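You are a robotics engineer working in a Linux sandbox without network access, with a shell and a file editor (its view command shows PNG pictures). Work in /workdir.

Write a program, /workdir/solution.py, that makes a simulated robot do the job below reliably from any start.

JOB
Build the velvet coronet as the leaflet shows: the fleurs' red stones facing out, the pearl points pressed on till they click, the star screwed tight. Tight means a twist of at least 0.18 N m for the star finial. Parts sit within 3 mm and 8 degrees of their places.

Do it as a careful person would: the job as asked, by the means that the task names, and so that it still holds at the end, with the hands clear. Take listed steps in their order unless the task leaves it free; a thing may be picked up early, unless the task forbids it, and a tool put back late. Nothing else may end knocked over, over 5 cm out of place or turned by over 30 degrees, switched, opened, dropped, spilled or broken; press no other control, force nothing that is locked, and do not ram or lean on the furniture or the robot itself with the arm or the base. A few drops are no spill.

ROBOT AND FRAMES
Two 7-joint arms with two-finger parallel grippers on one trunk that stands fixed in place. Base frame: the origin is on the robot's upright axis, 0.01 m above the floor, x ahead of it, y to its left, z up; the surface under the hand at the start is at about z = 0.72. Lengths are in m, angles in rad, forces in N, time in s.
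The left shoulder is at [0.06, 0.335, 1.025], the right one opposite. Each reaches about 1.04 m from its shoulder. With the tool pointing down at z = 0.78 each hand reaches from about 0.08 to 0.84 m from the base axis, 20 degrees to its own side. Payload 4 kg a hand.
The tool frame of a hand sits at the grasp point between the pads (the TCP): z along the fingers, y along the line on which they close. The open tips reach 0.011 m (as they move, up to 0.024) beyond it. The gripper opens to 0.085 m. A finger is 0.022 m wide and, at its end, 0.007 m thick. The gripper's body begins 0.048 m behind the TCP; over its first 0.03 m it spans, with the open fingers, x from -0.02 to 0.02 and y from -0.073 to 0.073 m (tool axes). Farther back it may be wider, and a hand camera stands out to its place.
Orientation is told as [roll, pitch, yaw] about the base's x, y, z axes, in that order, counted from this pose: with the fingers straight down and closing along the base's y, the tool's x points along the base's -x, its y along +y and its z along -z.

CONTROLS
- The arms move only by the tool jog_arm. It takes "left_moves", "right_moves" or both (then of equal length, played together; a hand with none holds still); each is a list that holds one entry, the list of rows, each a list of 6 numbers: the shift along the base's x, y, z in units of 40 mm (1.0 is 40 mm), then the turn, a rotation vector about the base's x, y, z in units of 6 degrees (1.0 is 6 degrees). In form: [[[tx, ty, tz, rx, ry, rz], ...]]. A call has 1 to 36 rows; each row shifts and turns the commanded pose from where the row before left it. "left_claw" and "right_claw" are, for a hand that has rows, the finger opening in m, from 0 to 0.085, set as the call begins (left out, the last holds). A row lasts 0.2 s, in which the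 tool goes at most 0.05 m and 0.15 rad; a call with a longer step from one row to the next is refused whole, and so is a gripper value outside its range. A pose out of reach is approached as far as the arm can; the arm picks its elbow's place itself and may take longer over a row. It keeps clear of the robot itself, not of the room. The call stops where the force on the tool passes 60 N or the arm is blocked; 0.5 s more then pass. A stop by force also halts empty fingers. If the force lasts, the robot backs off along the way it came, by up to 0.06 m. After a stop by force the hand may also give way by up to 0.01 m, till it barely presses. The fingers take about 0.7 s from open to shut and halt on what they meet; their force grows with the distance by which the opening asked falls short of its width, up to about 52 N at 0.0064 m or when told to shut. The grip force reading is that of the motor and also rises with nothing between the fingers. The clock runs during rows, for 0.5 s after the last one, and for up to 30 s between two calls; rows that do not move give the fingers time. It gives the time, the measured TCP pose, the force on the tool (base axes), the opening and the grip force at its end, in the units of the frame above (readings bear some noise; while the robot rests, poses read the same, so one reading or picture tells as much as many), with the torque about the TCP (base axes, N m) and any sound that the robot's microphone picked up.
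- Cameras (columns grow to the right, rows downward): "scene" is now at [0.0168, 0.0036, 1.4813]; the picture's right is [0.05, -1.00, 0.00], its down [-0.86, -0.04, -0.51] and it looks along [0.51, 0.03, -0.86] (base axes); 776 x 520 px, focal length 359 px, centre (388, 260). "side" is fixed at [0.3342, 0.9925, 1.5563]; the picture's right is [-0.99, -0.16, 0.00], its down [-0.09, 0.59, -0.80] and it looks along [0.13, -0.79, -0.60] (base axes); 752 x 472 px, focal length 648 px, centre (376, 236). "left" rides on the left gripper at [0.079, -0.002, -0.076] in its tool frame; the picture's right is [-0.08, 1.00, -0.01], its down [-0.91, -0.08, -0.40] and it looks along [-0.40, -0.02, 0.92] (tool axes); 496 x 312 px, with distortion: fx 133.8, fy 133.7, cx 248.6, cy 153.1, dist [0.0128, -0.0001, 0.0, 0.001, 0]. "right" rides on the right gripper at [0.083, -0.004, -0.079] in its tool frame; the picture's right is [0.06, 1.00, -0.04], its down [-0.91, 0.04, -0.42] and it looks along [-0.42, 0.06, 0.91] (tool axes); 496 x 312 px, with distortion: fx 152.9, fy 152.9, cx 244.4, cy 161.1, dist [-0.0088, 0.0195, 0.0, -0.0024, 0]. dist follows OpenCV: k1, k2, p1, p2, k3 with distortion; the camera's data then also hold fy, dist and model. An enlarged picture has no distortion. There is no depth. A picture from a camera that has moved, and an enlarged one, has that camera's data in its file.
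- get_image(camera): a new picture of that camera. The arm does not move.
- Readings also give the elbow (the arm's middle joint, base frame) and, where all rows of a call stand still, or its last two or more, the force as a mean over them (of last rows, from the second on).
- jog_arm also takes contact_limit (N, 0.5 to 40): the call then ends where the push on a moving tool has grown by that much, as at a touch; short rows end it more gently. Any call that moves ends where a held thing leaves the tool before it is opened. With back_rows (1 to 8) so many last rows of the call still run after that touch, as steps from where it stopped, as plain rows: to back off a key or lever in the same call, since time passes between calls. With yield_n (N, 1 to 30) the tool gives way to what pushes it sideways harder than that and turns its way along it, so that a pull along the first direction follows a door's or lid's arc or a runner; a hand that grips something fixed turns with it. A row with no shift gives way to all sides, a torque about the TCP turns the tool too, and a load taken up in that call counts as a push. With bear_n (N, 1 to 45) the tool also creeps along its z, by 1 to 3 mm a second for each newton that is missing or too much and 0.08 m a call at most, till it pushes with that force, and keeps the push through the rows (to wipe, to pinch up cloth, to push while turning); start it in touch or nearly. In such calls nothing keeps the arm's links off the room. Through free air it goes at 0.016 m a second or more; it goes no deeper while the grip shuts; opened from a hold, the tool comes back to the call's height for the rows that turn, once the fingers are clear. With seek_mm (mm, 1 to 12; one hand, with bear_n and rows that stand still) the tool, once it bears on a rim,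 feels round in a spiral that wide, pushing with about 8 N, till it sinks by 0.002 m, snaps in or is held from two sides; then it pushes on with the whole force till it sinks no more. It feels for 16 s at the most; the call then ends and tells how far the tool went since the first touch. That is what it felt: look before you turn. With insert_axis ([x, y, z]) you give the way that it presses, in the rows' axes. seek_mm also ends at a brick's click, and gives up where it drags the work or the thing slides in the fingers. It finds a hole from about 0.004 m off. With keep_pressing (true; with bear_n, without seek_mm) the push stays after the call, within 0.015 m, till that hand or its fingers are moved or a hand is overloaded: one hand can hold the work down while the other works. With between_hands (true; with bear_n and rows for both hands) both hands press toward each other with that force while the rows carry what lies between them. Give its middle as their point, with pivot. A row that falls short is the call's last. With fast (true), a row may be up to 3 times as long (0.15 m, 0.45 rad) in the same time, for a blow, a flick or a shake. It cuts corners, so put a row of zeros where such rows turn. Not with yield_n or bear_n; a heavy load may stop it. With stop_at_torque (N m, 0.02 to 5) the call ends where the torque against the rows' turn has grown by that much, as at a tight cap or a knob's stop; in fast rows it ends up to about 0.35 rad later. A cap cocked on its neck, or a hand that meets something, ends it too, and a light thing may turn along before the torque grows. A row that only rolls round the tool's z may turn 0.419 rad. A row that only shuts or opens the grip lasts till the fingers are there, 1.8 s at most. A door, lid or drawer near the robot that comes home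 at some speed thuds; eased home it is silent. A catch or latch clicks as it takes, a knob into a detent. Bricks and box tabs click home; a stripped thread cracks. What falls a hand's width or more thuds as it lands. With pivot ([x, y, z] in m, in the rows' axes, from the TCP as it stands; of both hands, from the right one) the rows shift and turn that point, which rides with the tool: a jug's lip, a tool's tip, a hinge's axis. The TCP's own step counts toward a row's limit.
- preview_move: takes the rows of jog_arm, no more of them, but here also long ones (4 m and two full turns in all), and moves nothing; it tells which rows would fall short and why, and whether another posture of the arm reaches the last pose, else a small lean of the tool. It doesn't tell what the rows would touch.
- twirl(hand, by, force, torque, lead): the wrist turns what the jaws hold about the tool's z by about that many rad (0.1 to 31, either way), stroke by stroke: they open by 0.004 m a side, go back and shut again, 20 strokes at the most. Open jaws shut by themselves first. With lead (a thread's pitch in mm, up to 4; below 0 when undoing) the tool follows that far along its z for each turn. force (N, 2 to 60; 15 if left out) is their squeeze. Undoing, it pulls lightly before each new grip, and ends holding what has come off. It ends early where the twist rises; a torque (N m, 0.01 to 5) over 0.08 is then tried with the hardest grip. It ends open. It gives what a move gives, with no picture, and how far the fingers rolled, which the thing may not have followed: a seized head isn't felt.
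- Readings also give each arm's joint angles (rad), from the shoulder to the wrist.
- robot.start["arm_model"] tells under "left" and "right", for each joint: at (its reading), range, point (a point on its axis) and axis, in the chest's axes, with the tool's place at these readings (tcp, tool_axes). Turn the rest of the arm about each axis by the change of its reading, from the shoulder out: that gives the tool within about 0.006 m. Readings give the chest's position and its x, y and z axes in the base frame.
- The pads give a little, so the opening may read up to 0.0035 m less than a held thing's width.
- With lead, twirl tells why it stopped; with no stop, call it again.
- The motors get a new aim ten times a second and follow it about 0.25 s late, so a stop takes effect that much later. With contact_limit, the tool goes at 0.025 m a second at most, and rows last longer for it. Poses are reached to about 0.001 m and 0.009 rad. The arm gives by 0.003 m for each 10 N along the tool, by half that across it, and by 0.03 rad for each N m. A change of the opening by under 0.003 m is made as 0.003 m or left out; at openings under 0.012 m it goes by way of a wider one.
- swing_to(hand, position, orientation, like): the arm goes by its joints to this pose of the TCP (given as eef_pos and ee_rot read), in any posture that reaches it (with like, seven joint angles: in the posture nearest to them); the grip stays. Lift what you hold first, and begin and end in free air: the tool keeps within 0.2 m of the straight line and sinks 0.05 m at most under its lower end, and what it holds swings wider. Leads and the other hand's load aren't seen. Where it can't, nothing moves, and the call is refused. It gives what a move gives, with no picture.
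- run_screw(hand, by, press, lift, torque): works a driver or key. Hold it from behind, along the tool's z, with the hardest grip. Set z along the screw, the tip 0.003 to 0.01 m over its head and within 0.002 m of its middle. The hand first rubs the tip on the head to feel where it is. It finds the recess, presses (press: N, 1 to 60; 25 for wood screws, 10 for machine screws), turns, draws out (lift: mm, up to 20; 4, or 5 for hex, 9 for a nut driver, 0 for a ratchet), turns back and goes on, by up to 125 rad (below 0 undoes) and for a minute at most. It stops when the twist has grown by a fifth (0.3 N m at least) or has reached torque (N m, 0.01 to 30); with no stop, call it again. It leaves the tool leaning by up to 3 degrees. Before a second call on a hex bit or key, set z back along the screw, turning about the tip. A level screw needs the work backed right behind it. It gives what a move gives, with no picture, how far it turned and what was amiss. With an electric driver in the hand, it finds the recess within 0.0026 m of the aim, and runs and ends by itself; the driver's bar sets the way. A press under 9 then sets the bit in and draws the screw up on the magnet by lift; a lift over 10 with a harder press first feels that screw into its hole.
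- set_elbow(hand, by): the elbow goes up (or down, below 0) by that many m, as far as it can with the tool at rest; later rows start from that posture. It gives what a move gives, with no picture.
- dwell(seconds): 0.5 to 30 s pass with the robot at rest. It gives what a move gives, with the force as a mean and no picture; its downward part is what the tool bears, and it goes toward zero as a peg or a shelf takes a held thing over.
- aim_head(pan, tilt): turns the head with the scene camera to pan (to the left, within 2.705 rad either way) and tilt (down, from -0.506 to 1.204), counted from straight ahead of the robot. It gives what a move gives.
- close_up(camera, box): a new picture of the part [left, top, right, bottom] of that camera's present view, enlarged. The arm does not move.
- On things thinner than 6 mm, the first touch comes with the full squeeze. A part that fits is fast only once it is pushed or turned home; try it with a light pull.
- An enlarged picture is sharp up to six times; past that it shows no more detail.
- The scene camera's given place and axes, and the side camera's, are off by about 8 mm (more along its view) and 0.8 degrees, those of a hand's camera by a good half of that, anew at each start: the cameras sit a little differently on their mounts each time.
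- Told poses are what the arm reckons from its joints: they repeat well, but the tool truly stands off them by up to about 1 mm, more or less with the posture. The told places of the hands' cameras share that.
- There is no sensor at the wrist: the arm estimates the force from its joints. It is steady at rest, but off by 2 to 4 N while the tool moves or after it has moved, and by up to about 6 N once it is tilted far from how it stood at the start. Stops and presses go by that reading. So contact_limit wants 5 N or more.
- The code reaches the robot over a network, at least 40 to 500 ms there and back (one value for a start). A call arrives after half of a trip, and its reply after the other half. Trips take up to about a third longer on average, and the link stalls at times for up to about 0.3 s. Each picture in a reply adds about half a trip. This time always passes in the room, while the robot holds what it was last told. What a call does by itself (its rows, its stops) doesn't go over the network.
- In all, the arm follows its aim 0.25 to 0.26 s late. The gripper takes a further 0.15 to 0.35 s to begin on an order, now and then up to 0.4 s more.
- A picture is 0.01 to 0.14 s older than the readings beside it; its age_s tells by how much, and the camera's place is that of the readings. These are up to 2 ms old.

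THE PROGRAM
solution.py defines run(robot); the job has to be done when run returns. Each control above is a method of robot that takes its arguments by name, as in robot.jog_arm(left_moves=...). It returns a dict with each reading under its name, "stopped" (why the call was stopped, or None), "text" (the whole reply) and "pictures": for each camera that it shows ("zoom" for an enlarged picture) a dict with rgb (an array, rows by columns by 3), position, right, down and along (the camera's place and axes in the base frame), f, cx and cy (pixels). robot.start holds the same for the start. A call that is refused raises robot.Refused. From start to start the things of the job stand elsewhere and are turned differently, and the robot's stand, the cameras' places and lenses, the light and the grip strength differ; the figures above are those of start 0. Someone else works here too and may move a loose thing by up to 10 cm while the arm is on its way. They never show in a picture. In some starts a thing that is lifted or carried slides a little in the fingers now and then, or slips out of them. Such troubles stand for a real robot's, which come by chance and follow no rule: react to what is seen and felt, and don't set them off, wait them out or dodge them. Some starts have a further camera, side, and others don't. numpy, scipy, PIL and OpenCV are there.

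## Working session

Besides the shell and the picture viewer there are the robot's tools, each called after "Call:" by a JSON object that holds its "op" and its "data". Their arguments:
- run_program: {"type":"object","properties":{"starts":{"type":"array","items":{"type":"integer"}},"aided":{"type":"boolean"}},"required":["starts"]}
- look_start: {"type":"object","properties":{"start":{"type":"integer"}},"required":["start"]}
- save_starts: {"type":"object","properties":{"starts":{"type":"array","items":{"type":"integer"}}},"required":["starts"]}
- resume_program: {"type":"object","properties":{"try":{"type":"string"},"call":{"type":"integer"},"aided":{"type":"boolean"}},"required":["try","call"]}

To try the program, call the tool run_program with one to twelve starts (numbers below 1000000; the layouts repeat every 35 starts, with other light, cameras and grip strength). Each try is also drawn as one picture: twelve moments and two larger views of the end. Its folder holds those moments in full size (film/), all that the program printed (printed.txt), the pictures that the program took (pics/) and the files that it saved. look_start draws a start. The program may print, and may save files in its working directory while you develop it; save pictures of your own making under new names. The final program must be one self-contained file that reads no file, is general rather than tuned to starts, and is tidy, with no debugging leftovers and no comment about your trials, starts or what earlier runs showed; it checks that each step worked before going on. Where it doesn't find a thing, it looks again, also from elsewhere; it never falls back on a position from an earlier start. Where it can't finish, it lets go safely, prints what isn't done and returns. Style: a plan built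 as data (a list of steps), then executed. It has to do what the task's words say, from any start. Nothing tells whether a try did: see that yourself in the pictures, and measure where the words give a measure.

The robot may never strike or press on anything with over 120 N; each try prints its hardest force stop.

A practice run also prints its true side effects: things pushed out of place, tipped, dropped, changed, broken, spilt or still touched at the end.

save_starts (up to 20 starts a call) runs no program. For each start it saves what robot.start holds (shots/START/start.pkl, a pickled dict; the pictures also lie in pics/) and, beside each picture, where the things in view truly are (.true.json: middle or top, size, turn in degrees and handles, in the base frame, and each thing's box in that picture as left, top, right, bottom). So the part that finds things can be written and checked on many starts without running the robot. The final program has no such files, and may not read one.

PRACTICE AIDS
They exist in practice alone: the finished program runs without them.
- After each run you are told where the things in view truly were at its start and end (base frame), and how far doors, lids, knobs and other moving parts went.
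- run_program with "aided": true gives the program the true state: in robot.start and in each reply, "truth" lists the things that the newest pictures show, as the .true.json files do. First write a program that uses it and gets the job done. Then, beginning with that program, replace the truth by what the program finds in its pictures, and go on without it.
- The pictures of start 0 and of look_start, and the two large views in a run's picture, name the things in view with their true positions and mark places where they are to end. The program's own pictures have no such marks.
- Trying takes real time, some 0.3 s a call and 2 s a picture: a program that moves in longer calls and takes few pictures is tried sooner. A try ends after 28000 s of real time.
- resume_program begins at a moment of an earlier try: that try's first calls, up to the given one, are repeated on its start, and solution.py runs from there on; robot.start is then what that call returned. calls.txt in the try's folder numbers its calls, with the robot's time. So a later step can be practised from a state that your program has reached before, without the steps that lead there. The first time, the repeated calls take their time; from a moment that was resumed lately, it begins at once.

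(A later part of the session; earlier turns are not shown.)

Call:
{"op": "run_program", "data": {"starts": [123,124,125,126,127,128,129,130,131,133,134,135]}}

```text
start 123: the program ran to its end; ended at 1296 s after 692 calls; force stops 0; side effects: none; picture: runs/043_start123/film.png
truly, at the start (base frame, m): coronet band middle [0.588, 0.017, 0.817], turned -80.0 degrees; velvet dome middle [0.482, 0.217, 0.779], turned -80.0 degrees; silver arch middle [0.59, 0.235, 0.784], turned -80.0 degrees; gold arch middle [0.696, 0.333, 0.778], turned 130.0 degrees; gold fleur middle [0.511, -0.144, 0.773], turned 100.0 degrees; gold fleur middle [0.579, -0.132, 0.773], turned 100.0 degrees; gold fleur middle [0.646, -0.121, 0.773], turned 100.0 degrees; gold fleur middle [0.714, -0.11, 0.773], turned 100.0 degrees; gold collar middle [0.553, -0.261, 0.747], turned -80.0 degrees; blue orb middle [0.665, -0.287, 0.755], turned -42.0 degrees; pearl point middle [0.508, -0.218, 0.759], turned -108.0 degrees; pearl point middle [0.502, -0.19, 0.749], turned -167.0 degrees; pearl point middle [0.517, -0.366, 0.74], turned -116.0 degrees; pearl point middle [0.779, -0.305, 0.74], turned 83.0 degrees; star finial middle [0.713, -0.234, 0.761], turned -80.0 degrees; coronet board middle [0.588, 0.017, 0.745], turned -80.0 degrees
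truly, at the end (base frame, m): coronet band middle [0.589, 0.017, 0.817], turned -82.0 degrees; velvet dome middle [0.589, 0.018, 0.798], turned 169.0 degrees; silver arch middle [0.59, 0.017, 0.803], turned -83.0 degrees; gold arch middle [0.59, 0.017, 0.806], turned -172.0 degrees; gold fleur middle [0.599, -0.055, 0.798], turned -82.0 degrees; gold fleur middle [0.517, 0.007, 0.798], turned -172.0 degrees; gold fleur middle [0.661, 0.027, 0.798], turned 8.0 degrees; gold fleur middle [0.58, 0.09, 0.798], turned 98.0 degrees; gold collar middle [0.59, 0.017, 0.852], turned -75.0 degrees; blue orb middle [0.589, 0.017, 0.87], turned -93.0 degrees; pearl point middle [0.646, -0.026, 0.801], turned -79.0 degrees; pearl point middle [0.632, 0.074, 0.801], turned 52.0 degrees; pearl point middle [0.532, 0.061, 0.801], turned 83.0 degrees; pearl point middle [0.546, -0.04, 0.801], turned 34.0 degrees; star finial middle [0.589, 0.017, 0.902], turned -142.0 degrees
The coronet is built.

start 124: the program ran to its end; ended at 1490 s after 813 calls; force stops 1, the hardest at 60 N; side effects: none; picture: runs/043_start124/film.png
truly, at the start (base frame, m): coronet band middle [0.458, -0.071, 0.822], turned -89.0 degrees; velvet dome middle [0.382, 0.143, 0.784], turned -89.0 degrees; silver arch middle [0.493, 0.145, 0.789], turned -89.0 degrees; gold arch middle [0.59, 0.201, 0.787], turned 177.0 degrees; gold fleur middle [0.365, -0.191, 0.777], turned 76.0 degrees; gold fleur middle [0.426, -0.219, 0.778], turned 91.0 degrees; gold fleur middle [0.494, -0.217, 0.778], turned 91.0 degrees; gold fleur middle [0.563, -0.216, 0.778], turned 91.0 degrees; gold collar middle [0.342, -0.395, 0.749], turned -36.0 degrees; blue orb middle [0.425, -0.387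, 0.76], turned -151.0 degrees; pearl point middle [0.484, -0.407, 0.745], turned -89.0 degrees; pearl point middle [0.528, -0.41, 0.745], turned 150.0 degrees; pearl point middle [0.495, -0.276, 0.764], turned -89.0 degrees; pearl point middle [0.564, -0.275, 0.764], turned -89.0 degrees; star finial middle [0.588, -0.407, 0.744], turned 53.0 degrees; coronet leaflet middle [0.742, -0.182, 0.871], turned -93.0 degrees
truly, at the end (base frame, m): coronet band middle [0.457, -0.061, 0.822], turned -89.0 degrees; velvet dome middle [0.457, -0.06, 0.803], turned -144.0 degrees; silver arch middle [0.457, -0.061, 0.808], turned -89.0 degrees; gold arch middle [0.457, -0.06, 0.811], turned -179.0 degrees; gold fleur middle [0.383, -0.062, 0.803], turned -179.0 degrees; gold fleur middle [0.529, -0.059, 0.803], turned 1.0 degrees; gold fleur middle [0.458, -0.134, 0.803], turned -89.0 degrees; gold fleur middle [0.455, 0.013, 0.803], turned 91.0 degrees; gold collar middle [0.457, -0.06, 0.857], turned -14.0 degrees; blue orb middle [0.457, -0.061, 0.875], turned -22.0 degrees; pearl point middle [0.405, -0.011, 0.806], turned -164.0 degrees; pearl point middle [0.407, -0.112, 0.806], turned -44.0 degrees; pearl point middle [0.508, -0.11, 0.806], turned -37.0 degrees; pearl point middle [0.506, -0.009, 0.806], turned -42.0 degrees; star finial middle [0.457, -0.061, 0.907], turned -50.0 degrees
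truly, parts that move: teal mailer left inner wall turns from 90 (shut) to 0 (open) degrees: -0 at the start, -0 to -0 on the way, -0 at the end
The coronet is built.

start 125: the program ran to its end; ended at 1459 s after 772 calls; force stops 0; side effects: none; picture: runs/043_start125/film.png
truly, at the start (base frame, m): coronet band middle [0.446, 0.007, 0.818], turned -85.0 degrees; velvet dome middle [0.356, 0.211, 0.781], turned -85.0 degrees; silver arch middle [0.464, 0.221, 0.785], turned -85.0 degrees; gold arch middle [0.525, 0.226, 0.788], turned -85.0 degrees; gold fleur middle [0.355, -0.12, 0.774], turned 91.0 degrees; gold fleur middle [0.426, -0.14, 0.775], turned 95.0 degrees; gold fleur middle [0.493, -0.134, 0.775], turned 95.0 degrees; gold fleur middle [0.56, -0.128, 0.775], turned 95.0 degrees; gold collar middle [0.522, -0.322, 0.74], turned -62.0 degrees; blue orb middle [0.47, -0.257, 0.757], turned -85.0 degrees; pearl point middle [0.343, -0.304, 0.75], turned -81.0 degrees; pearl point middle [0.371, -0.214, 0.751], turned 68.0 degrees; pearl point middle [0.339, -0.184, 0.751], turned -40.0 degrees; pearl point middle [0.579, -0.327, 0.742], turned 10.0 degrees; star finial middle [0.464, -0.351, 0.741], turned 71.0 degrees; coronet board middle [0.446, 0.007, 0.747], turned -85.0 degrees
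truly, at the end (base frame, m): coronet band middle [0.445, 0.007, 0.818], turned -85.0 degrees; velvet dome middle [0.444, 0.007, 0.799], turned -57.0 degrees; silver arch middle [0.444, 0.008, 0.804], turned -85.0 degrees; gold arch middle [0.445, 0.008, 0.807], turned 5.0 degrees; gold fleur middle [0.451, -0.064, 0.799], turned -84.0 degrees; gold fleur middle [0.516, 0.014, 0.799], turned 5.0 degrees; gold fleur middle [0.439, 0.079, 0.799], turned 94.0 degrees; gold fleur middle [0.373, 0.001, 0.799], turned -175.0 degrees; gold collar middle [0.445, 0.008, 0.852], turned -147.0 degrees; blue orb middle [0.445, 0.008, 0.87], turned 172.0 degrees; pearl point middle [0.49, 0.061, 0.802], turned 4.0 degrees; pearl point middle [0.39, 0.053, 0.802], turned -24.0 degrees; pearl point middle [0.499, -0.038, 0.802], turned 125.0 degrees; pearl point middle [0.399, -0.047, 0.802], turned -160.0 degrees; star finial middle [0.445, 0.007, 0.901], turned -35.0 degrees
The coronet is built.

start 126: the program ran to its end; ended at 1372 s after 789 calls; force stops 0; side effects: none; picture: runs/043_start126/film.png
truly, at the start (base frame, m): coronet band middle [0.64, 0.069, 0.815], turned -127.0 degrees; velvet dome middle [0.709, 0.281, 0.778], turned -127.0 degrees; silver arch middle [0.796, 0.217, 0.783], turned -127.0 degrees; gold arch middle [0.845, 0.18, 0.785], turned -127.0 degrees; gold fleur middle [0.487, 0.036, 0.771], turned 55.0 degrees; gold fleur middle [0.526, -0.026, 0.772], turned 53.0 degrees; gold fleur middle [0.581, -0.067, 0.772], turned 53.0 degrees; gold fleur middle [0.635, -0.107, 0.772], turned 53.0 degrees; gold collar middle [0.373, -0.154, 0.738], turned 63.0 degrees; blue orb middle [0.481, -0.143, 0.755], turned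 -127.0 degrees; pearl point middle [0.421, -0.175, 0.739], turned -81.0 degrees; pearl point middle [0.496, -0.245, 0.739], turned 143.0 degrees; pearl point middle [0.469, -0.22, 0.739], turned -105.0 degrees; pearl point middle [0.6, -0.153, 0.758], turned -127.0 degrees; star finial middle [0.535, -0.295, 0.739], turned -73.0 degrees; coronet board middle [0.64, 0.069, 0.745], turned -127.0 degrees
truly, at the end (base frame, m): coronet band middle [0.64, 0.069, 0.815], turned -126.0 degrees; velvet dome middle [0.64, 0.07, 0.797], turned 155.0 degrees; silver arch middle [0.64, 0.069, 0.802], turned -126.0 degrees; gold arch middle [0.641, 0.07, 0.804], turned 143.0 degrees; gold fleur middle [0.597, 0.011, 0.796], turned -127.0 degrees; gold fleur middle [0.699, 0.027, 0.796], turned -36.0 degrees; gold fleur middle [0.582, 0.112, 0.796], turned 144.0 degrees; gold fleur middle [0.683, 0.128, 0.796], turned 52.0 degrees; gold collar middle [0.64, 0.07, 0.849], turned -33.0 degrees; blue orb middle [0.64, 0.07, 0.867], turned -136.0 degrees; pearl point middle [0.71, 0.08, 0.799], turned 143.0 degrees; pearl point middle [0.63, 0.139, 0.799], turned 12.0 degrees; pearl point middle [0.571, 0.059, 0.799], turned 45.0 degrees; pearl point middle [0.651, 0.0, 0.799], turned 51.0 degrees; star finial middle [0.64, 0.069, 0.899], turned 92.0 degrees
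The coronet is built.

start 127: the program ran to its end; ended at 1153 s after 712 calls; force stops 0; side effects: none; picture: runs/043_start127/film.png
truly, at the start (base frame, m): coronet band middle [0.41, 0.149, 0.812], turned -78.0 degrees; velvet dome middle [0.3, 0.34, 0.775], turned -78.0 degrees; silver arch middle [0.404, 0.361, 0.78], turned -78.0 degrees; gold arch middle [0.463, 0.373, 0.783], turned -78.0 degrees; gold fleur middle [0.338, 0.007, 0.768], turned 94.0 degrees; gold fleur middle [0.405, 0.004, 0.769], turned 102.0 degrees; gold fleur middle [0.471, 0.017, 0.769], turned 102.0 degrees; gold fleur middle [0.536, 0.03, 0.769], turned 102.0 degrees; gold collar middle [0.367, -0.148, 0.744], turned 85.0 degrees; blue orb middle [0.55, -0.19, 0.744], turned -113.0 degrees; pearl point middle [0.479, -0.139, 0.746], turned -32.0 degrees; pearl point middle [0.364, -0.044, 0.746], turned 31.0 degrees; pearl point middle [0.482, -0.039, 0.756], turned -78.0 degrees; pearl point middle [0.548, -0.026, 0.756], turned -78.0 degrees; star finial middle [0.482, -0.211, 0.737], turned -18.0 degrees; coronet leaflet middle [0.697, 0.281, 0.864], turned -78.0 degrees
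truly, at the end (base frame, m): coronet band middle [0.412, 0.152, 0.812], turned -80.0 degrees; velvet dome middle [0.412, 0.151, 0.794], turned -63.0 degrees; silver arch middle [0.413, 0.152, 0.799], turned 100.0 degrees; gold arch middle [0.412, 0.151, 0.801], turned 10.0 degrees; gold fleur middle [0.342, 0.14, 0.793], turned -170.0 degrees; gold fleur middle [0.4, 0.222, 0.793], turned 100.0 degrees; gold fleur middle [0.482, 0.164, 0.793], turned 9.0 degrees; gold fleur middle [0.424, 0.082, 0.793], turned -80.0 degrees; gold collar middle [0.412, 0.152, 0.846], turned -17.0 degrees; blue orb middle [0.412, 0.152, 0.863], turned -91.0 degrees; pearl point middle [0.372, 0.095, 0.796], turned -74.0 degrees; pearl point middle [0.355, 0.192, 0.796], turned -65.0 degrees; pearl point middle [0.469, 0.111, 0.796], turned -22.0 degrees; pearl point middle [0.452, 0.208, 0.796], turned -132.0 degrees; star finial middle [0.412, 0.152, 0.894], turned 104.0 degrees
The coronet is built.

start 128: the program ran to its end; ended at 1419 s after 763 calls; force stops 0; side effects: none; picture: runs/043_start128/film.png
truly, at the start (base frame, m): coronet band middle [0.439, 0.056, 0.811], turned -85.0 degrees; velvet dome middle [0.318, 0.367, 0.773], turned 17.0 degrees; silver arch middle [0.458, 0.28, 0.777], turned -85.0 degrees; gold arch middle [0.552, 0.357, 0.776], turned 0.0 degrees; gold fleur middle [0.355, -0.078, 0.765], turned 106.0 degrees; gold fleur middle [0.418, -0.097, 0.766], turned 95.0 degrees; gold fleur middle [0.488, -0.091, 0.766], turned 95.0 degrees; gold fleur middle [0.558, -0.084, 0.766], turned 95.0 degrees; gold collar middle [0.334, -0.172, 0.739], turned 86.0 degrees; blue orb middle [0.53, -0.278, 0.739], turned 10.0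 degrees; pearl point middle [0.33, -0.13, 0.741], turned 3.0 degrees; pearl point middle [0.382, -0.213, 0.741], turned 151.0 degrees; pearl point middle [0.438, -0.286, 0.732], turned -173.0 degrees; pearl point middle [0.578, -0.246, 0.741], turned -54.0 degrees; star finial middle [0.547, -0.212, 0.754], turned -85.0 degrees; coronet board middle [0.439, 0.056, 0.738], turned -85.0 degrees
truly, at the end (base frame, m): coronet band middle [0.438, 0.056, 0.811], turned -84.0 degrees; velvet dome middle [0.438, 0.055, 0.792], turned 53.0 degrees; silver arch middle [0.438, 0.055, 0.797], turned 96.0 degrees; gold arch middle [0.437, 0.056, 0.8], turned 6.0 degrees; gold fleur middle [0.363, 0.048, 0.792], turned -174.0 degrees; gold fleur middle [0.445, -0.019, 0.792], turned -84.0 degrees; gold fleur middle [0.512, 0.063, 0.792], turned 6.0 degrees; gold fleur middle [0.429, 0.131, 0.792], turned 96.0 degrees; gold collar middle [0.437, 0.056, 0.847], turned 82.0 degrees; blue orb middle [0.437, 0.056, 0.866], turned 97.0 degrees; pearl point middle [0.391, -0.001, 0.795], turned 88.0 degrees; pearl point middle [0.495, 0.01, 0.795], turned -114.0 degrees; pearl point middle [0.38, 0.102, 0.795], turned -87.0 degrees; pearl point middle [0.484, 0.113, 0.795], turned -41.0 degrees; star finial middle [0.438, 0.056, 0.899], turned -140.0 degrees
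The coronet is built.

start 129: the program ran to its end; ended at 1214 s after 690 calls; force stops 0; side effects: none; picture: runs/043_start129/film.png
truly, at the start (base frame, m): coronet band middle [0.383, -0.013, 0.806], turned -92.0 degrees; velvet dome middle [0.318, 0.199, 0.77], turned -92.0 degrees; silver arch middle [0.426, 0.196, 0.774], turned -92.0 degrees; gold arch middle [0.486, 0.194, 0.777], turned -92.0 degrees; gold fleur middle [0.277, -0.13, 0.763], turned 67.0 degrees; gold fleur middle [0.346, -0.156, 0.764], turned 88.0 degrees; gold fleur middle [0.413, -0.157, 0.764], turned 88.0 degrees; gold fleur middle [0.48, -0.159, 0.764], turned 88.0 degrees; gold collar middle [0.297, -0.346, 0.73], turned -36.0 degrees; blue orb middle [0.458, -0.35, 0.738], turned -89.0 degrees; pearl point middle [0.249, -0.282, 0.74], turned -67.0 degrees; pearl point middle [0.352, -0.35, 0.731], turned -127.0 degrees; pearl point middle [0.29, -0.22, 0.74], turned -72.0 degrees; pearl point middle [0.478, -0.217, 0.75], turned -92.0 degrees; star finial middle [0.427, -0.366, 0.731], turned 84.0 degrees; coronet board middle [0.383, -0.013, 0.737], turned -92.0 degrees
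truly, at the end (base frame, m): coronet band middle [0.384, -0.014, 0.806], turned -92.0 degrees; velvet dome middle [0.384, -0.014, 0.788], turned 68.0 degrees; silver arch middle [0.384, -0.015, 0.793], turned 87.0 degrees; gold arch middle [0.384, -0.015, 0.796], turned 178.0 degrees; gold fleur middle [0.387, 0.057, 0.788], turned 88.0 degrees; gold fleur middle [0.455, -0.017, 0.788], turned -2.0 degrees; gold fleur middle [0.381, -0.086, 0.788], turned -92.0 degrees; gold fleur middle [0.313, -0.012, 0.788], turned 178.0 degrees; gold collar middle [0.384, -0.015, 0.841], turned -2.0 degrees; blue orb middle [0.384, -0.014, 0.858], turned -172.0 degrees; pearl point middle [0.336, 0.037, 0.791], turned -168.0 degrees; pearl point middle [0.333, -0.062, 0.791], turned 72.0 degrees; pearl point middle [0.435, 0.033, 0.791], turned -91.0 degrees; pearl point middle [0.432, -0.066, 0.791], turned -113.0 degrees; star finial middle [0.384, -0.014, 0.89], turned 2.0 degrees
The coronet is built.

start 130: the program ran to its end; ended at 1135 s after 685 calls; force stops 0; side effects: none; picture: runs/043_start130/film.png
truly, at the start (base frame, m): coronet band middle [0.56, 0.034, 0.809], turned -95.0 degrees; velvet dome middle [0.507, 0.264, 0.77], turned -95.0 degrees; silver arch middle [0.62, 0.253, 0.775], turned -95.0 degrees; gold arch middle [0.685, 0.247, 0.778], turned -95.0 degrees; gold fleur middle [0.438, -0.12, 0.762], turned 80.0 degrees; gold fleur middle [0.51, -0.115, 0.763], turned 85.0 degrees; gold fleur middle [0.581, -0.121, 0.763], turned 85.0 degrees; gold fleur middle [0.653, -0.128, 0.763], turned 85.0 degrees; gold collar middle [0.405, -0.242, 0.736], turned -110.0 degrees; blue orb middle [0.534, -0.245, 0.745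], turned -95.0 degrees; pearl point middle [0.434, -0.274, 0.738], turned -137.0 degrees; pearl point middle [0.559, -0.284, 0.738], turned 22.0 degrees; pearl point middle [0.576, -0.182, 0.749], turned -95.0 degrees; pearl point middle [0.612, -0.311, 0.734], turned -111.0 degrees; star finial middle [0.687, -0.291, 0.731], turned -13.0 degrees; coronet board middle [0.56, 0.034, 0.735], turned -95.0 degrees
truly, at the end (base frame, m): coronet band middle [0.562, 0.033, 0.809], turned -97.0 degrees; velvet dome middle [0.562, 0.033, 0.79], turned -35.0 degrees; silver arch middle [0.562, 0.033, 0.795], turned -97.0 degrees; gold arch middle [0.562, 0.034, 0.798], turned 173.0 degrees; gold fleur middle [0.553, -0.042, 0.789], turned -97.0 degrees; gold fleur middle [0.637, 0.025, 0.789], turned -6.0 degrees; gold fleur middle [0.57, 0.109, 0.789], turned 83.0 degrees; gold fleur middle [0.486, 0.042, 0.789], turned 173.0 degrees; gold collar middle [0.562, 0.033, 0.845], turned -113.0 degrees; blue orb middle [0.561, 0.033, 0.864], turned -91.0 degrees; pearl point middle [0.515, 0.092, 0.792], turned -157.0 degrees; pearl point middle [0.62, 0.08, 0.792], turned -21.0 degrees; pearl point middle [0.608, -0.025, 0.792], turned -109.0 degrees; pearl point middle [0.503, -0.013, 0.792], turned 40.0 degrees; star finial middle [0.562, 0.033, 0.898], turned 12.0 degrees
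The coronet is built.

start 131: the program ran to its end; ended at 1377 s after 819 calls; force stops 0; side effects: none; picture: runs/043_start131/film.png
truly, at the start (base frame, m): coronet band middle [0.566, 0.052, 0.806], turned -87.0 degrees; velvet dome middle [0.484, 0.257, 0.77], turned -87.0 degrees; silver arch middle [0.637, 0.373, 0.766], turned 1.0 degrees; gold arch middle [0.651, 0.267, 0.777], turned -87.0 degrees; gold fleur middle [0.47, -0.08, 0.763], turned 96.0 degrees; gold fleur middle [0.541, -0.092, 0.764], turned 93.0 degrees; gold fleur middle [0.608, -0.088, 0.764], turned 93.0 degrees; gold fleur middle [0.675, -0.084, 0.764], turned 93.0 degrees; gold collar middle [0.5, -0.284, 0.73], turned 118.0 degrees; blue orb middle [0.607, -0.269, 0.738], turned 178.0 degrees; pearl point middle [0.632, -0.292, 0.732], turned 46.0 degrees; pearl point middle [0.445, -0.147, 0.74], turned 48.0 degrees; pearl point middle [0.569, -0.261, 0.737], turned -70.0 degrees; pearl point middle [0.703, -0.282, 0.732], turned 64.0 degrees; star finial middle [0.661, -0.205, 0.752], turned -87.0 degrees; coronet board middle [0.566, 0.052, 0.737], turned -87.0 degrees
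truly, at the end (base frame, m): coronet band middle [0.568, 0.05, 0.806], turned -86.0 degrees; velvet dome middle [0.569, 0.05, 0.788], turned -56.0 degrees; silver arch middle [0.568, 0.05, 0.793], turned -86.0 degrees; gold arch middle [0.568, 0.049, 0.796], turned -176.0 degrees; gold fleur middle [0.574, -0.022, 0.788], turned -86.0 degrees; gold fleur middle [0.563, 0.121, 0.788], turned 94.0 degrees; gold fleur middle [0.64, 0.055, 0.788], turned 4.0 degrees; gold fleur middle [0.498, 0.044, 0.788], turned -176.0 degrees; gold collar middle [0.569, 0.049, 0.84], turned 44.0 degrees; blue orb middle [0.568, 0.049, 0.858], turned -157.0 degrees; pearl point middle [0.516, 0.095, 0.791], turned 31.0 degrees; pearl point middle [0.523, -0.003, 0.791], turned 36.0 degrees; pearl point middle [0.614, 0.103, 0.791], turned 39.0 degrees; pearl point middle [0.621, 0.004, 0.791], turned 153.0 degrees; star finial middle [0.568, 0.05, 0.889], turned 166.0 degrees
The coronet is built.

start 133: the simulator could not run this start; take another

start 134: the program ran to its end; ended at 1213 s after 733 calls; force stops 0; side effects: none; picture: runs/043_start134/film.png
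truly, at the start (base frame, m): coronet band middle [0.542, -0.005, 0.816], turned -85.0 degrees; velvet dome middle [0.455, 0.198, 0.78], turned -85.0 degrees; silver arch middle [0.562, 0.207, 0.784], turned -85.0 degrees; gold arch middle [0.623, 0.212, 0.787], turned -85.0 degrees; gold fleur middle [0.453, -0.156, 0.774], turned 95.0 degrees; gold fleur middle [0.52, -0.15, 0.774], turned 95.0 degrees; gold fleur middle [0.586, -0.145, 0.774], turned 95.0 degrees; gold fleur middle [0.653, -0.14, 0.774], turned 95.0 degrees; gold collar middle [0.6, -0.334, 0.74], turned -26.0 degrees; blue orb middle [0.421, -0.202, 0.756], turned -177.0 degrees; pearl point middle [0.529, -0.332, 0.741], turned 158.0 degrees; pearl point middle [0.469, -0.184, 0.75], turned 6.0 degrees; pearl point middle [0.591, -0.202, 0.76], turned -85.0 degrees; pearl point middle [0.675, -0.361, 0.741], turned -100.0 degrees; star finial middle [0.641, -0.261, 0.762], turned -85.0 degrees; coronet board middle [0.542, -0.005, 0.747], turned -85.0 degrees
truly, at the end (base frame, m): coronet band middle [0.541, -0.005, 0.816], turned -85.0 degrees; velvet dome middle [0.541, -0.004, 0.798], turned -124.0 degrees; silver arch middle [0.541, -0.004, 0.803], turned 95.0 degrees; gold arch middle [0.54, -0.005, 0.806], turned 5.0 degrees; gold fleur middle [0.611, 0.002, 0.798], turned 6.0 degrees; gold fleur middle [0.534, 0.067, 0.798], turned 95.0 degrees; gold fleur middle [0.547, -0.076, 0.798], turned -85.0 degrees; gold fleur middle [0.47, -0.011, 0.798], turned -175.0 degrees; gold collar middle [0.54, -0.005, 0.85], turned 67.0 degrees; blue orb middle [0.54, -0.004, 0.868], turned 68.0 degrees; pearl point middle [0.487, 0.04, 0.801], turned -100.0 degrees; pearl point middle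 [0.586, 0.049, 0.801], turned -71.0 degrees; pearl point middle [0.594, -0.049, 0.801], turned 3.0 degrees; pearl point middle [0.496, -0.058, 0.801], turned -46.0 degrees; star finial middle [0.541, -0.005, 0.899], turned 134.0 degrees
The coronet is built.

start 135: the program ran to its end; ended at 1344 s after 768 calls; force stops 0; side effects: none; picture: runs/043_start135/film.png
truly, at the start (base frame, m): coronet band middle [0.487, -0.04, 0.814], turned -92.0 degrees; velvet dome middle [0.42, 0.186, 0.775], turned -92.0 degrees; silver arch middle [0.535, 0.182, 0.78], turned -92.0 degrees; gold arch middle [0.599, 0.18, 0.783], turned -92.0 degrees; gold fleur middle [0.36, -0.168, 0.768], turned 98.0 degrees; gold fleur middle [0.446, -0.192, 0.769], turned 88.0 degrees; gold fleur middle [0.518, -0.194, 0.769], turned 88.0 degrees; gold fleur middle [0.589, -0.197, 0.769], turned 88.0 degrees; gold collar middle [0.393, -0.318, 0.741], turned -92.0 degrees; blue orb middle [0.354, -0.356, 0.75], turned -179.0 degrees; pearl point middle [0.392, -0.242, 0.743], turned 53.0 degrees; pearl point middle [0.474, -0.376, 0.739], turned -95.0 degrees; pearl point middle [0.515, -0.255, 0.754], turned -92.0 degrees; pearl point middle [0.537, -0.394, 0.734], turned 14.0 degrees; star finial middle [0.562, -0.324, 0.756], turned -92.0 degrees; coronet board middle [0.487, -0.04, 0.74], turned -92.0 degrees
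truly, at the end (base frame, m): coronet band middle [0.485, -0.043, 0.814], turned -89.0 degrees; velvet dome middle [0.485, -0.043, 0.795], turned 59.0 degrees; silver arch middle [0.484, -0.043, 0.8], turned 91.0 degrees; gold arch middle [0.485, -0.043, 0.803], turned 1.0 degrees; gold fleur middle [0.486, -0.119, 0.794], turned -89.0 degrees; gold fleur middle [0.409, -0.044, 0.794], turned 180.0 degrees; gold fleur middle [0.484, 0.033, 0.794], turned 90.0 degrees; gold fleur middle [0.561, -0.041, 0.794], turned 2.0 degrees; gold collar middle [0.485, -0.043, 0.85], turned -94.0 degrees; blue orb middle [0.484, -0.043, 0.869], turned -22.0 degrees; pearl point middle [0.537, 0.011, 0.798], turned -93.0 degrees; pearl point middle [0.431, 0.008, 0.798], turned 0.0 degrees; pearl point middle [0.539, -0.095, 0.798], turned 111.0 degrees; pearl point middle [0.434, -0.097, 0.798], turned -14.0 degrees; star finial middle [0.485, -0.043, 0.903], turned 92.0 degrees
The coronet is built.
```

```bash
cd /workdir; ls runs/043_start124; head -5 runs/043_start124/calls.txt; grep -v " s \(jog_arm\|close_up\|preview_move\)$" runs/043_start124/calls.txt; for d in runs/043_*; do echo $d $(grep -c dwell $d/calls.txt) $(grep dwell $d/calls.txt | cut -d' ' -f1 | tr '\n' ' '); done; cat dev/pic.py dev/raw.py
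```

```text
calls.txt
film
film.png
pics
printed.txt
solution.py
1 1.3 s jog_arm
2 6.1 s swing_to
3 10.0 s jog_arm
4 22.4 s swing_to
5 22.6 s close_up
2 6.1 s swing_to
4 22.4 s swing_to
66 140.6 s dwell
runs/043_start123 0
runs/043_start124 1 66
runs/043_start125 0
runs/043_start126 0
runs/043_start127 0
runs/043_start128 2 237 495
runs/043_start129 0
runs/043_start130 0
runs/043_start131 0
runs/043_start134 0
runs/043_start135 0
import pickle,sys,cv2,numpy as np
# pic.py RUN a b [cols] : pictures of calls a..b
st,log=pickle.load(open(f'/workdir/runs/{sys.argv[1]}/rec.pkl','rb'))
ims=[]
for rng in sys.argv[2:]:
    a,b=(rng.split('-')*2)[:2]
    for i in range(int(a),int(b)+1):
        n,k,r=log[i-1]
        if n=='close_up':
            im=cv2.imdecode(r['pictures']['zoom']['rgb'],1)[...,::-1]; im=cv2.resize(im,(496,312)); cv2.putText(im,'%d %s'%(i,k['camera']),(2,14),0,.5,(0,255,255)); ims.append(im)
c=min(3,len(ims)); ims+=[0*ims[0]]*(-len(ims)%c)
cv2.imwrite('/workdir/view/a.png',np.vstack([np.hstack(ims[i:i+c]) for i in range(0,len(ims),c)]))
import pickle,sys,numpy as np
st,log=pickle.load(open(f'/workdir/runs/{sys.argv[1]}/rec.pkl','rb'))
f=lambda v,k=1,p=1:'('+' '.join('%.*f'%(p,x*k) for x in v)+')'
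for i in range(int(sys.argv[2]),int(sys.argv[3])+1):
    n,a,r=log[i-1][:3]
    if n in ('close_up','preview_move'): continue
    h='left' if 'left_moves' in a or a.get('hand')=='left' else 'right'
    b=' '.join(('%dr'%len(v[0])+f(np.sum(v[0],0)*[40,40,40,6,6,6]) if k.endswith('moves') else '%s=%.3g'%(k[-5:],v) if np.isscalar(v) else '') for k,v in a.items())
    if isinstance(r,str): print(i,b,'REFUSED',r); continue
    print(i,h[0],b,'->',f(r[h+'_eef_pos'],1e3),'F',f(r[h+'_force']),'Tz',r[h+'_ft_torque'][2],'w%.1f'%(r[h+'_opening']*1e3),(r['stopped'] or '')[11:17],r.get('heard',''),f(r[h+'_joint angles'],1,2) if '-j' in sys.argv else '')
```

View /workdir/runs/043_start124/film.png

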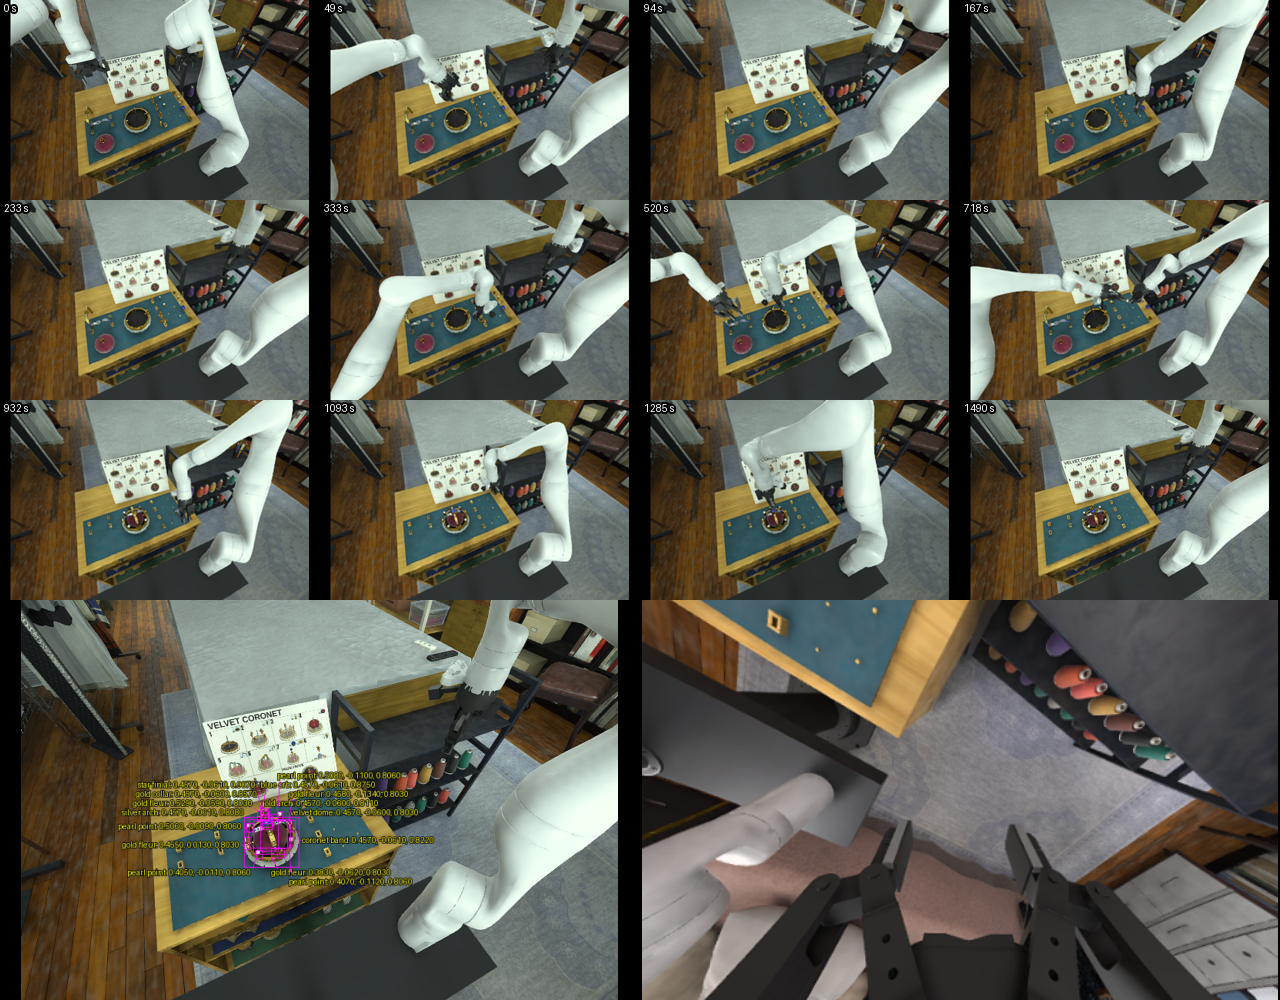

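```bash
cd /workdir && python3 - <<'E'
L=[l.split() for l in open('runs/043_start124/calls.txt')]
t=0;line='';prev=''
for n,s,_,c in L:
    s=float(s); d=s-t; t=s
    k={'jog_arm':'%.1f '%d,'close_up':'C','preview_move':'p'}.get(c,c+' ')
    if c!='close_up' and prev=='close_up' and len(line)>110: print(line); line=''
    if not line: line='%s@%d: '%(n,s)
    line+=k; prev=c
print(line)
E
```

```text
1@1: 1.3 swing_to 3.9 swing_to CCp5.5 Cp3.6 Cp3.7 Cp2.7 Cp3.8 Cp2.0 Cp4.6 p4.4 Cp2.0 Cp4.2 Cp2.4 Cp4.8 Cp2.7 Cp4.5 CCCCC
52@118: p5.2 Cp2.0 Cp2.1 C2.7 1.8 1.5 p2.2 dwell p5.2 CCCCp3.6 Cp4.2 Cp2.8 p5.5 Cp1.8 Cp4.6 C2.7 1.8 1.4 p6.8 p2.8 CCCC
101@203: 2.2 2.7 0.8 1.2 1.4 CCp5.8 p2.8 Cp2.1 Cp2.8 p5.6 C2.6 2.1 1.4 p5.6 p4.1 CCCC2.2 2.8 0.8 1.6 1.4 CCp4.0 p1.9 C
144@274: p3.0 Cp1.6 C2.7 1.8 1.4 p4.0 p5.5 CCCC2.3 2.5 0.8 1.7 1.4 CCp4.2 p3.8 Cp3.0 Cp4.8 C2.7 1.9 2.3 1.4 p2.6 C
186@347: p3.1 Cp5.2 C2.7 1.5 2.7 1.4 p5.6 CCCCp3.9 Cp5.2 Cp3.2 p5.1 Cp4.9 Cp4.0 C2.7 1.8 1.4 p4.0 p2.6 CC2.6 1.8 1.6 1.4 p6.0 p6.2 p3.4 CCCC
242@473: 3.0 2.4 0.9 1.6 1.4 CCp3.4 p6.4 Cp2.0 Cp1.4 C2.7 2.0 1.4 p2.6 p3.6 CCCC3.2 2.0 0.9 1.6 1.4 CCp3.8 p2.8 C
283@534: p2.0 Cp2.4 C2.6 1.8 1.4 p3.8 p3.2 CCCC2.9 2.0 0.8 1.7 1.5 CCp3.2 p5.4 Cp1.9 Cp3.3 C2.6 1.9 1.4 p2.1 p6.9 CC
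327@607: 2.7 1.8 1.6 1.5 p2.6 p4.8 p4.8 CCCC2.4 2.0 0.8 1.8 1.4 CCp4.4 p2.6 Cp2.0 Cp5.9 C2.7 1.8 1.4 p4.2 2.2 0.8 1.6 1.4 p2.1 C
371@685: p2.0 Cp5.2 C2.6 2.2 1.4 p6.7 p7.0 CC2.7 1.8 1.8 1.5 p2.6 p7.8 3.4 p5.4 CCCC2.7 1.6 0.8 0.8 1.5 0.8 0.8 1.9 0.9 1.6 1.4 CC
414@762: p3.3 p5.4 Cp2.0 Cp5.7 C2.8 2.0 1.4 p3.6 p2.8 CCCC3.2 7.8 3.1 0.8 1.6 1.5 CCp2.9 p3.4 Cp2.0 Cp4.2 C2.7 1.8 1.4 p4.0 p4.0 CCCC
466@852: 3.7 5.5 0.8 1.7 1.4 CCp3.2 p2.2 Cp2.0 Cp2.0 C2.7 1.9 1.4 p3.8 p3.0 CCCC3.2 5.6 0.8 1.6 1.5 CCp4.6 p4.8 C
507@917: p4.9 Cp3.6 p6.4 C2.7 1.8 1.4 p5.4 2.2 0.8 1.7 3.3 p4.6 Cp4.3 Cp6.2 p5.5 C2.6 1.8 1.4 p5.6 p3.8 CCCC2.6 4.5 0.8 1.6 1.4 CC
553@1016: p3.8 p4.0 Cp4.2 Cp4.9 C2.6 2.0 1.5 p6.7 p3.1 CCCC2.2 2.0 1.3 0.8 3.7 0.9 1.6 1.4 CCp3.2 p4.5 Cp3.0 Cp5.8 C
596@1091: 2.6 1.8 1.4 p3.2 2.2 0.8 1.6 1.5 p4.2 p6.0 Cp2.0 Cp2.3 C2.7 1.8 1.4 p3.6 p2.6 CC2.5 1.9 1.6 1.4 p6.3 p5.5 p4.0 CCCC
639@1161: p3.9 p6.1 p3.8 CCCC2.2 1.7 1.0 1.2 0.8 2.0 p3.8 p5.3 0.8 2.4 1.0 1.1 4.7 1.0 1.8 p5.2 0.8 2.3 1.0 1.0 0.8 6.5 1.0 2.0 p5.2 0.9 2.4 1.0 1.0 0.8 6.9 1.2 1.8 p5.3 0.8 2.4 1.0 1.1 0.8 5.2 1.0 2.0 p5.2 0.8 2.2 1.1 1.0 0.8 5.2 1.0 2.1 p5.2 0.8 2.3 1.0 1.0 0.8 9.3 1.0 1.8 p5.2 0.8 2.4 1.0 1.1 0.8 5.2 1.0 2.1 p5.2 0.8 2.4 1.3 1.0 5.2 1.0 2.0 p5.2 0.9 2.2 1.0 1.0 6.0 1.1 1.8 p5.2 0.9 2.2 1.1 1.0 0.8 5.2 1.1 2.0 p5.2 0.8 2.2 1.0 1.0 0.9 5.2 1.0 2.0 p5.2 0.8 2.4 1.1 1.0 0.8 5.2 1.1 1.8 p5.2 0.8 2.3 1.2 1.1 5.2 1.0 1.8 p5.2 0.8 2.2 1.0 1.0 0.9 4.2 0.9 2.0 p5.3 0.8 2.2 1.0 1.0 1.1 1.0 1.0 1.0 1.3 0.8 2.0 CC
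808@1484: p4.4 CCCC
```

```bash
cd /workdir && sed -n '170,200p' runs/043_start124/calls.txt | tr '\n' ';'; cp solution.py bak/final043.py; python3 - <<'E'
import glob,cv2,numpy as np,json
L=[l.split() for l in open('runs/043_start124/calls.txt')]
cs=[int(l[0]) for l in L if l[3]=='close_up']
F=sorted(glob.glob('runs/043_start124/pics/*_zoom.png'))
print(len(cs),len(F))
ims=[]
for n,f in zip(cs,F):
    if 170<=n<=222 and not 197<=n<=201:
        im=cv2.resize(cv2.imread(f),(496,312)); cv2.putText(im,str(n),(2,14),0,.5,(0,255,255)); ims.append(im)
c=3; ims+=[0*ims[0]]*(-len(ims)%c)
cv2.imwrite('view/a.png',np.vstack([np.hstack(ims[i:i+c]) for i in range(0,len(ims),c)]))
E
```

```text
170 315.2 s preview_move;171 319.0 s jog_arm;172 319.1 s close_up;173 319.4 s preview_move;174 322.4 s jog_arm;175 322.5 s close_up;176 327.9 s preview_move;177 332.7 s jog_arm;178 332.8 s close_up;179 335.5 s jog_arm;180 337.4 s jog_arm;181 339.7 s jog_arm;182 341.1 s jog_arm;183 344.5 s preview_move;184 347.1 s jog_arm;185 347.2 s close_up;186 347.4 s preview_move;187 350.5 s jog_arm;188 350.6 s close_up;189 359.3 s preview_move;190 364.5 s jog_arm;191 364.6 s close_up;192 367.3 s jog_arm;193 368.8 s jog_arm;194 371.5 s jog_arm;195 372.9 s jog_arm;196 373.0 s preview_move;197 378.6 s jog_arm;198 378.7 s close_up;199 378.9 s close_up;200 379.1 s close_up;191 191
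```

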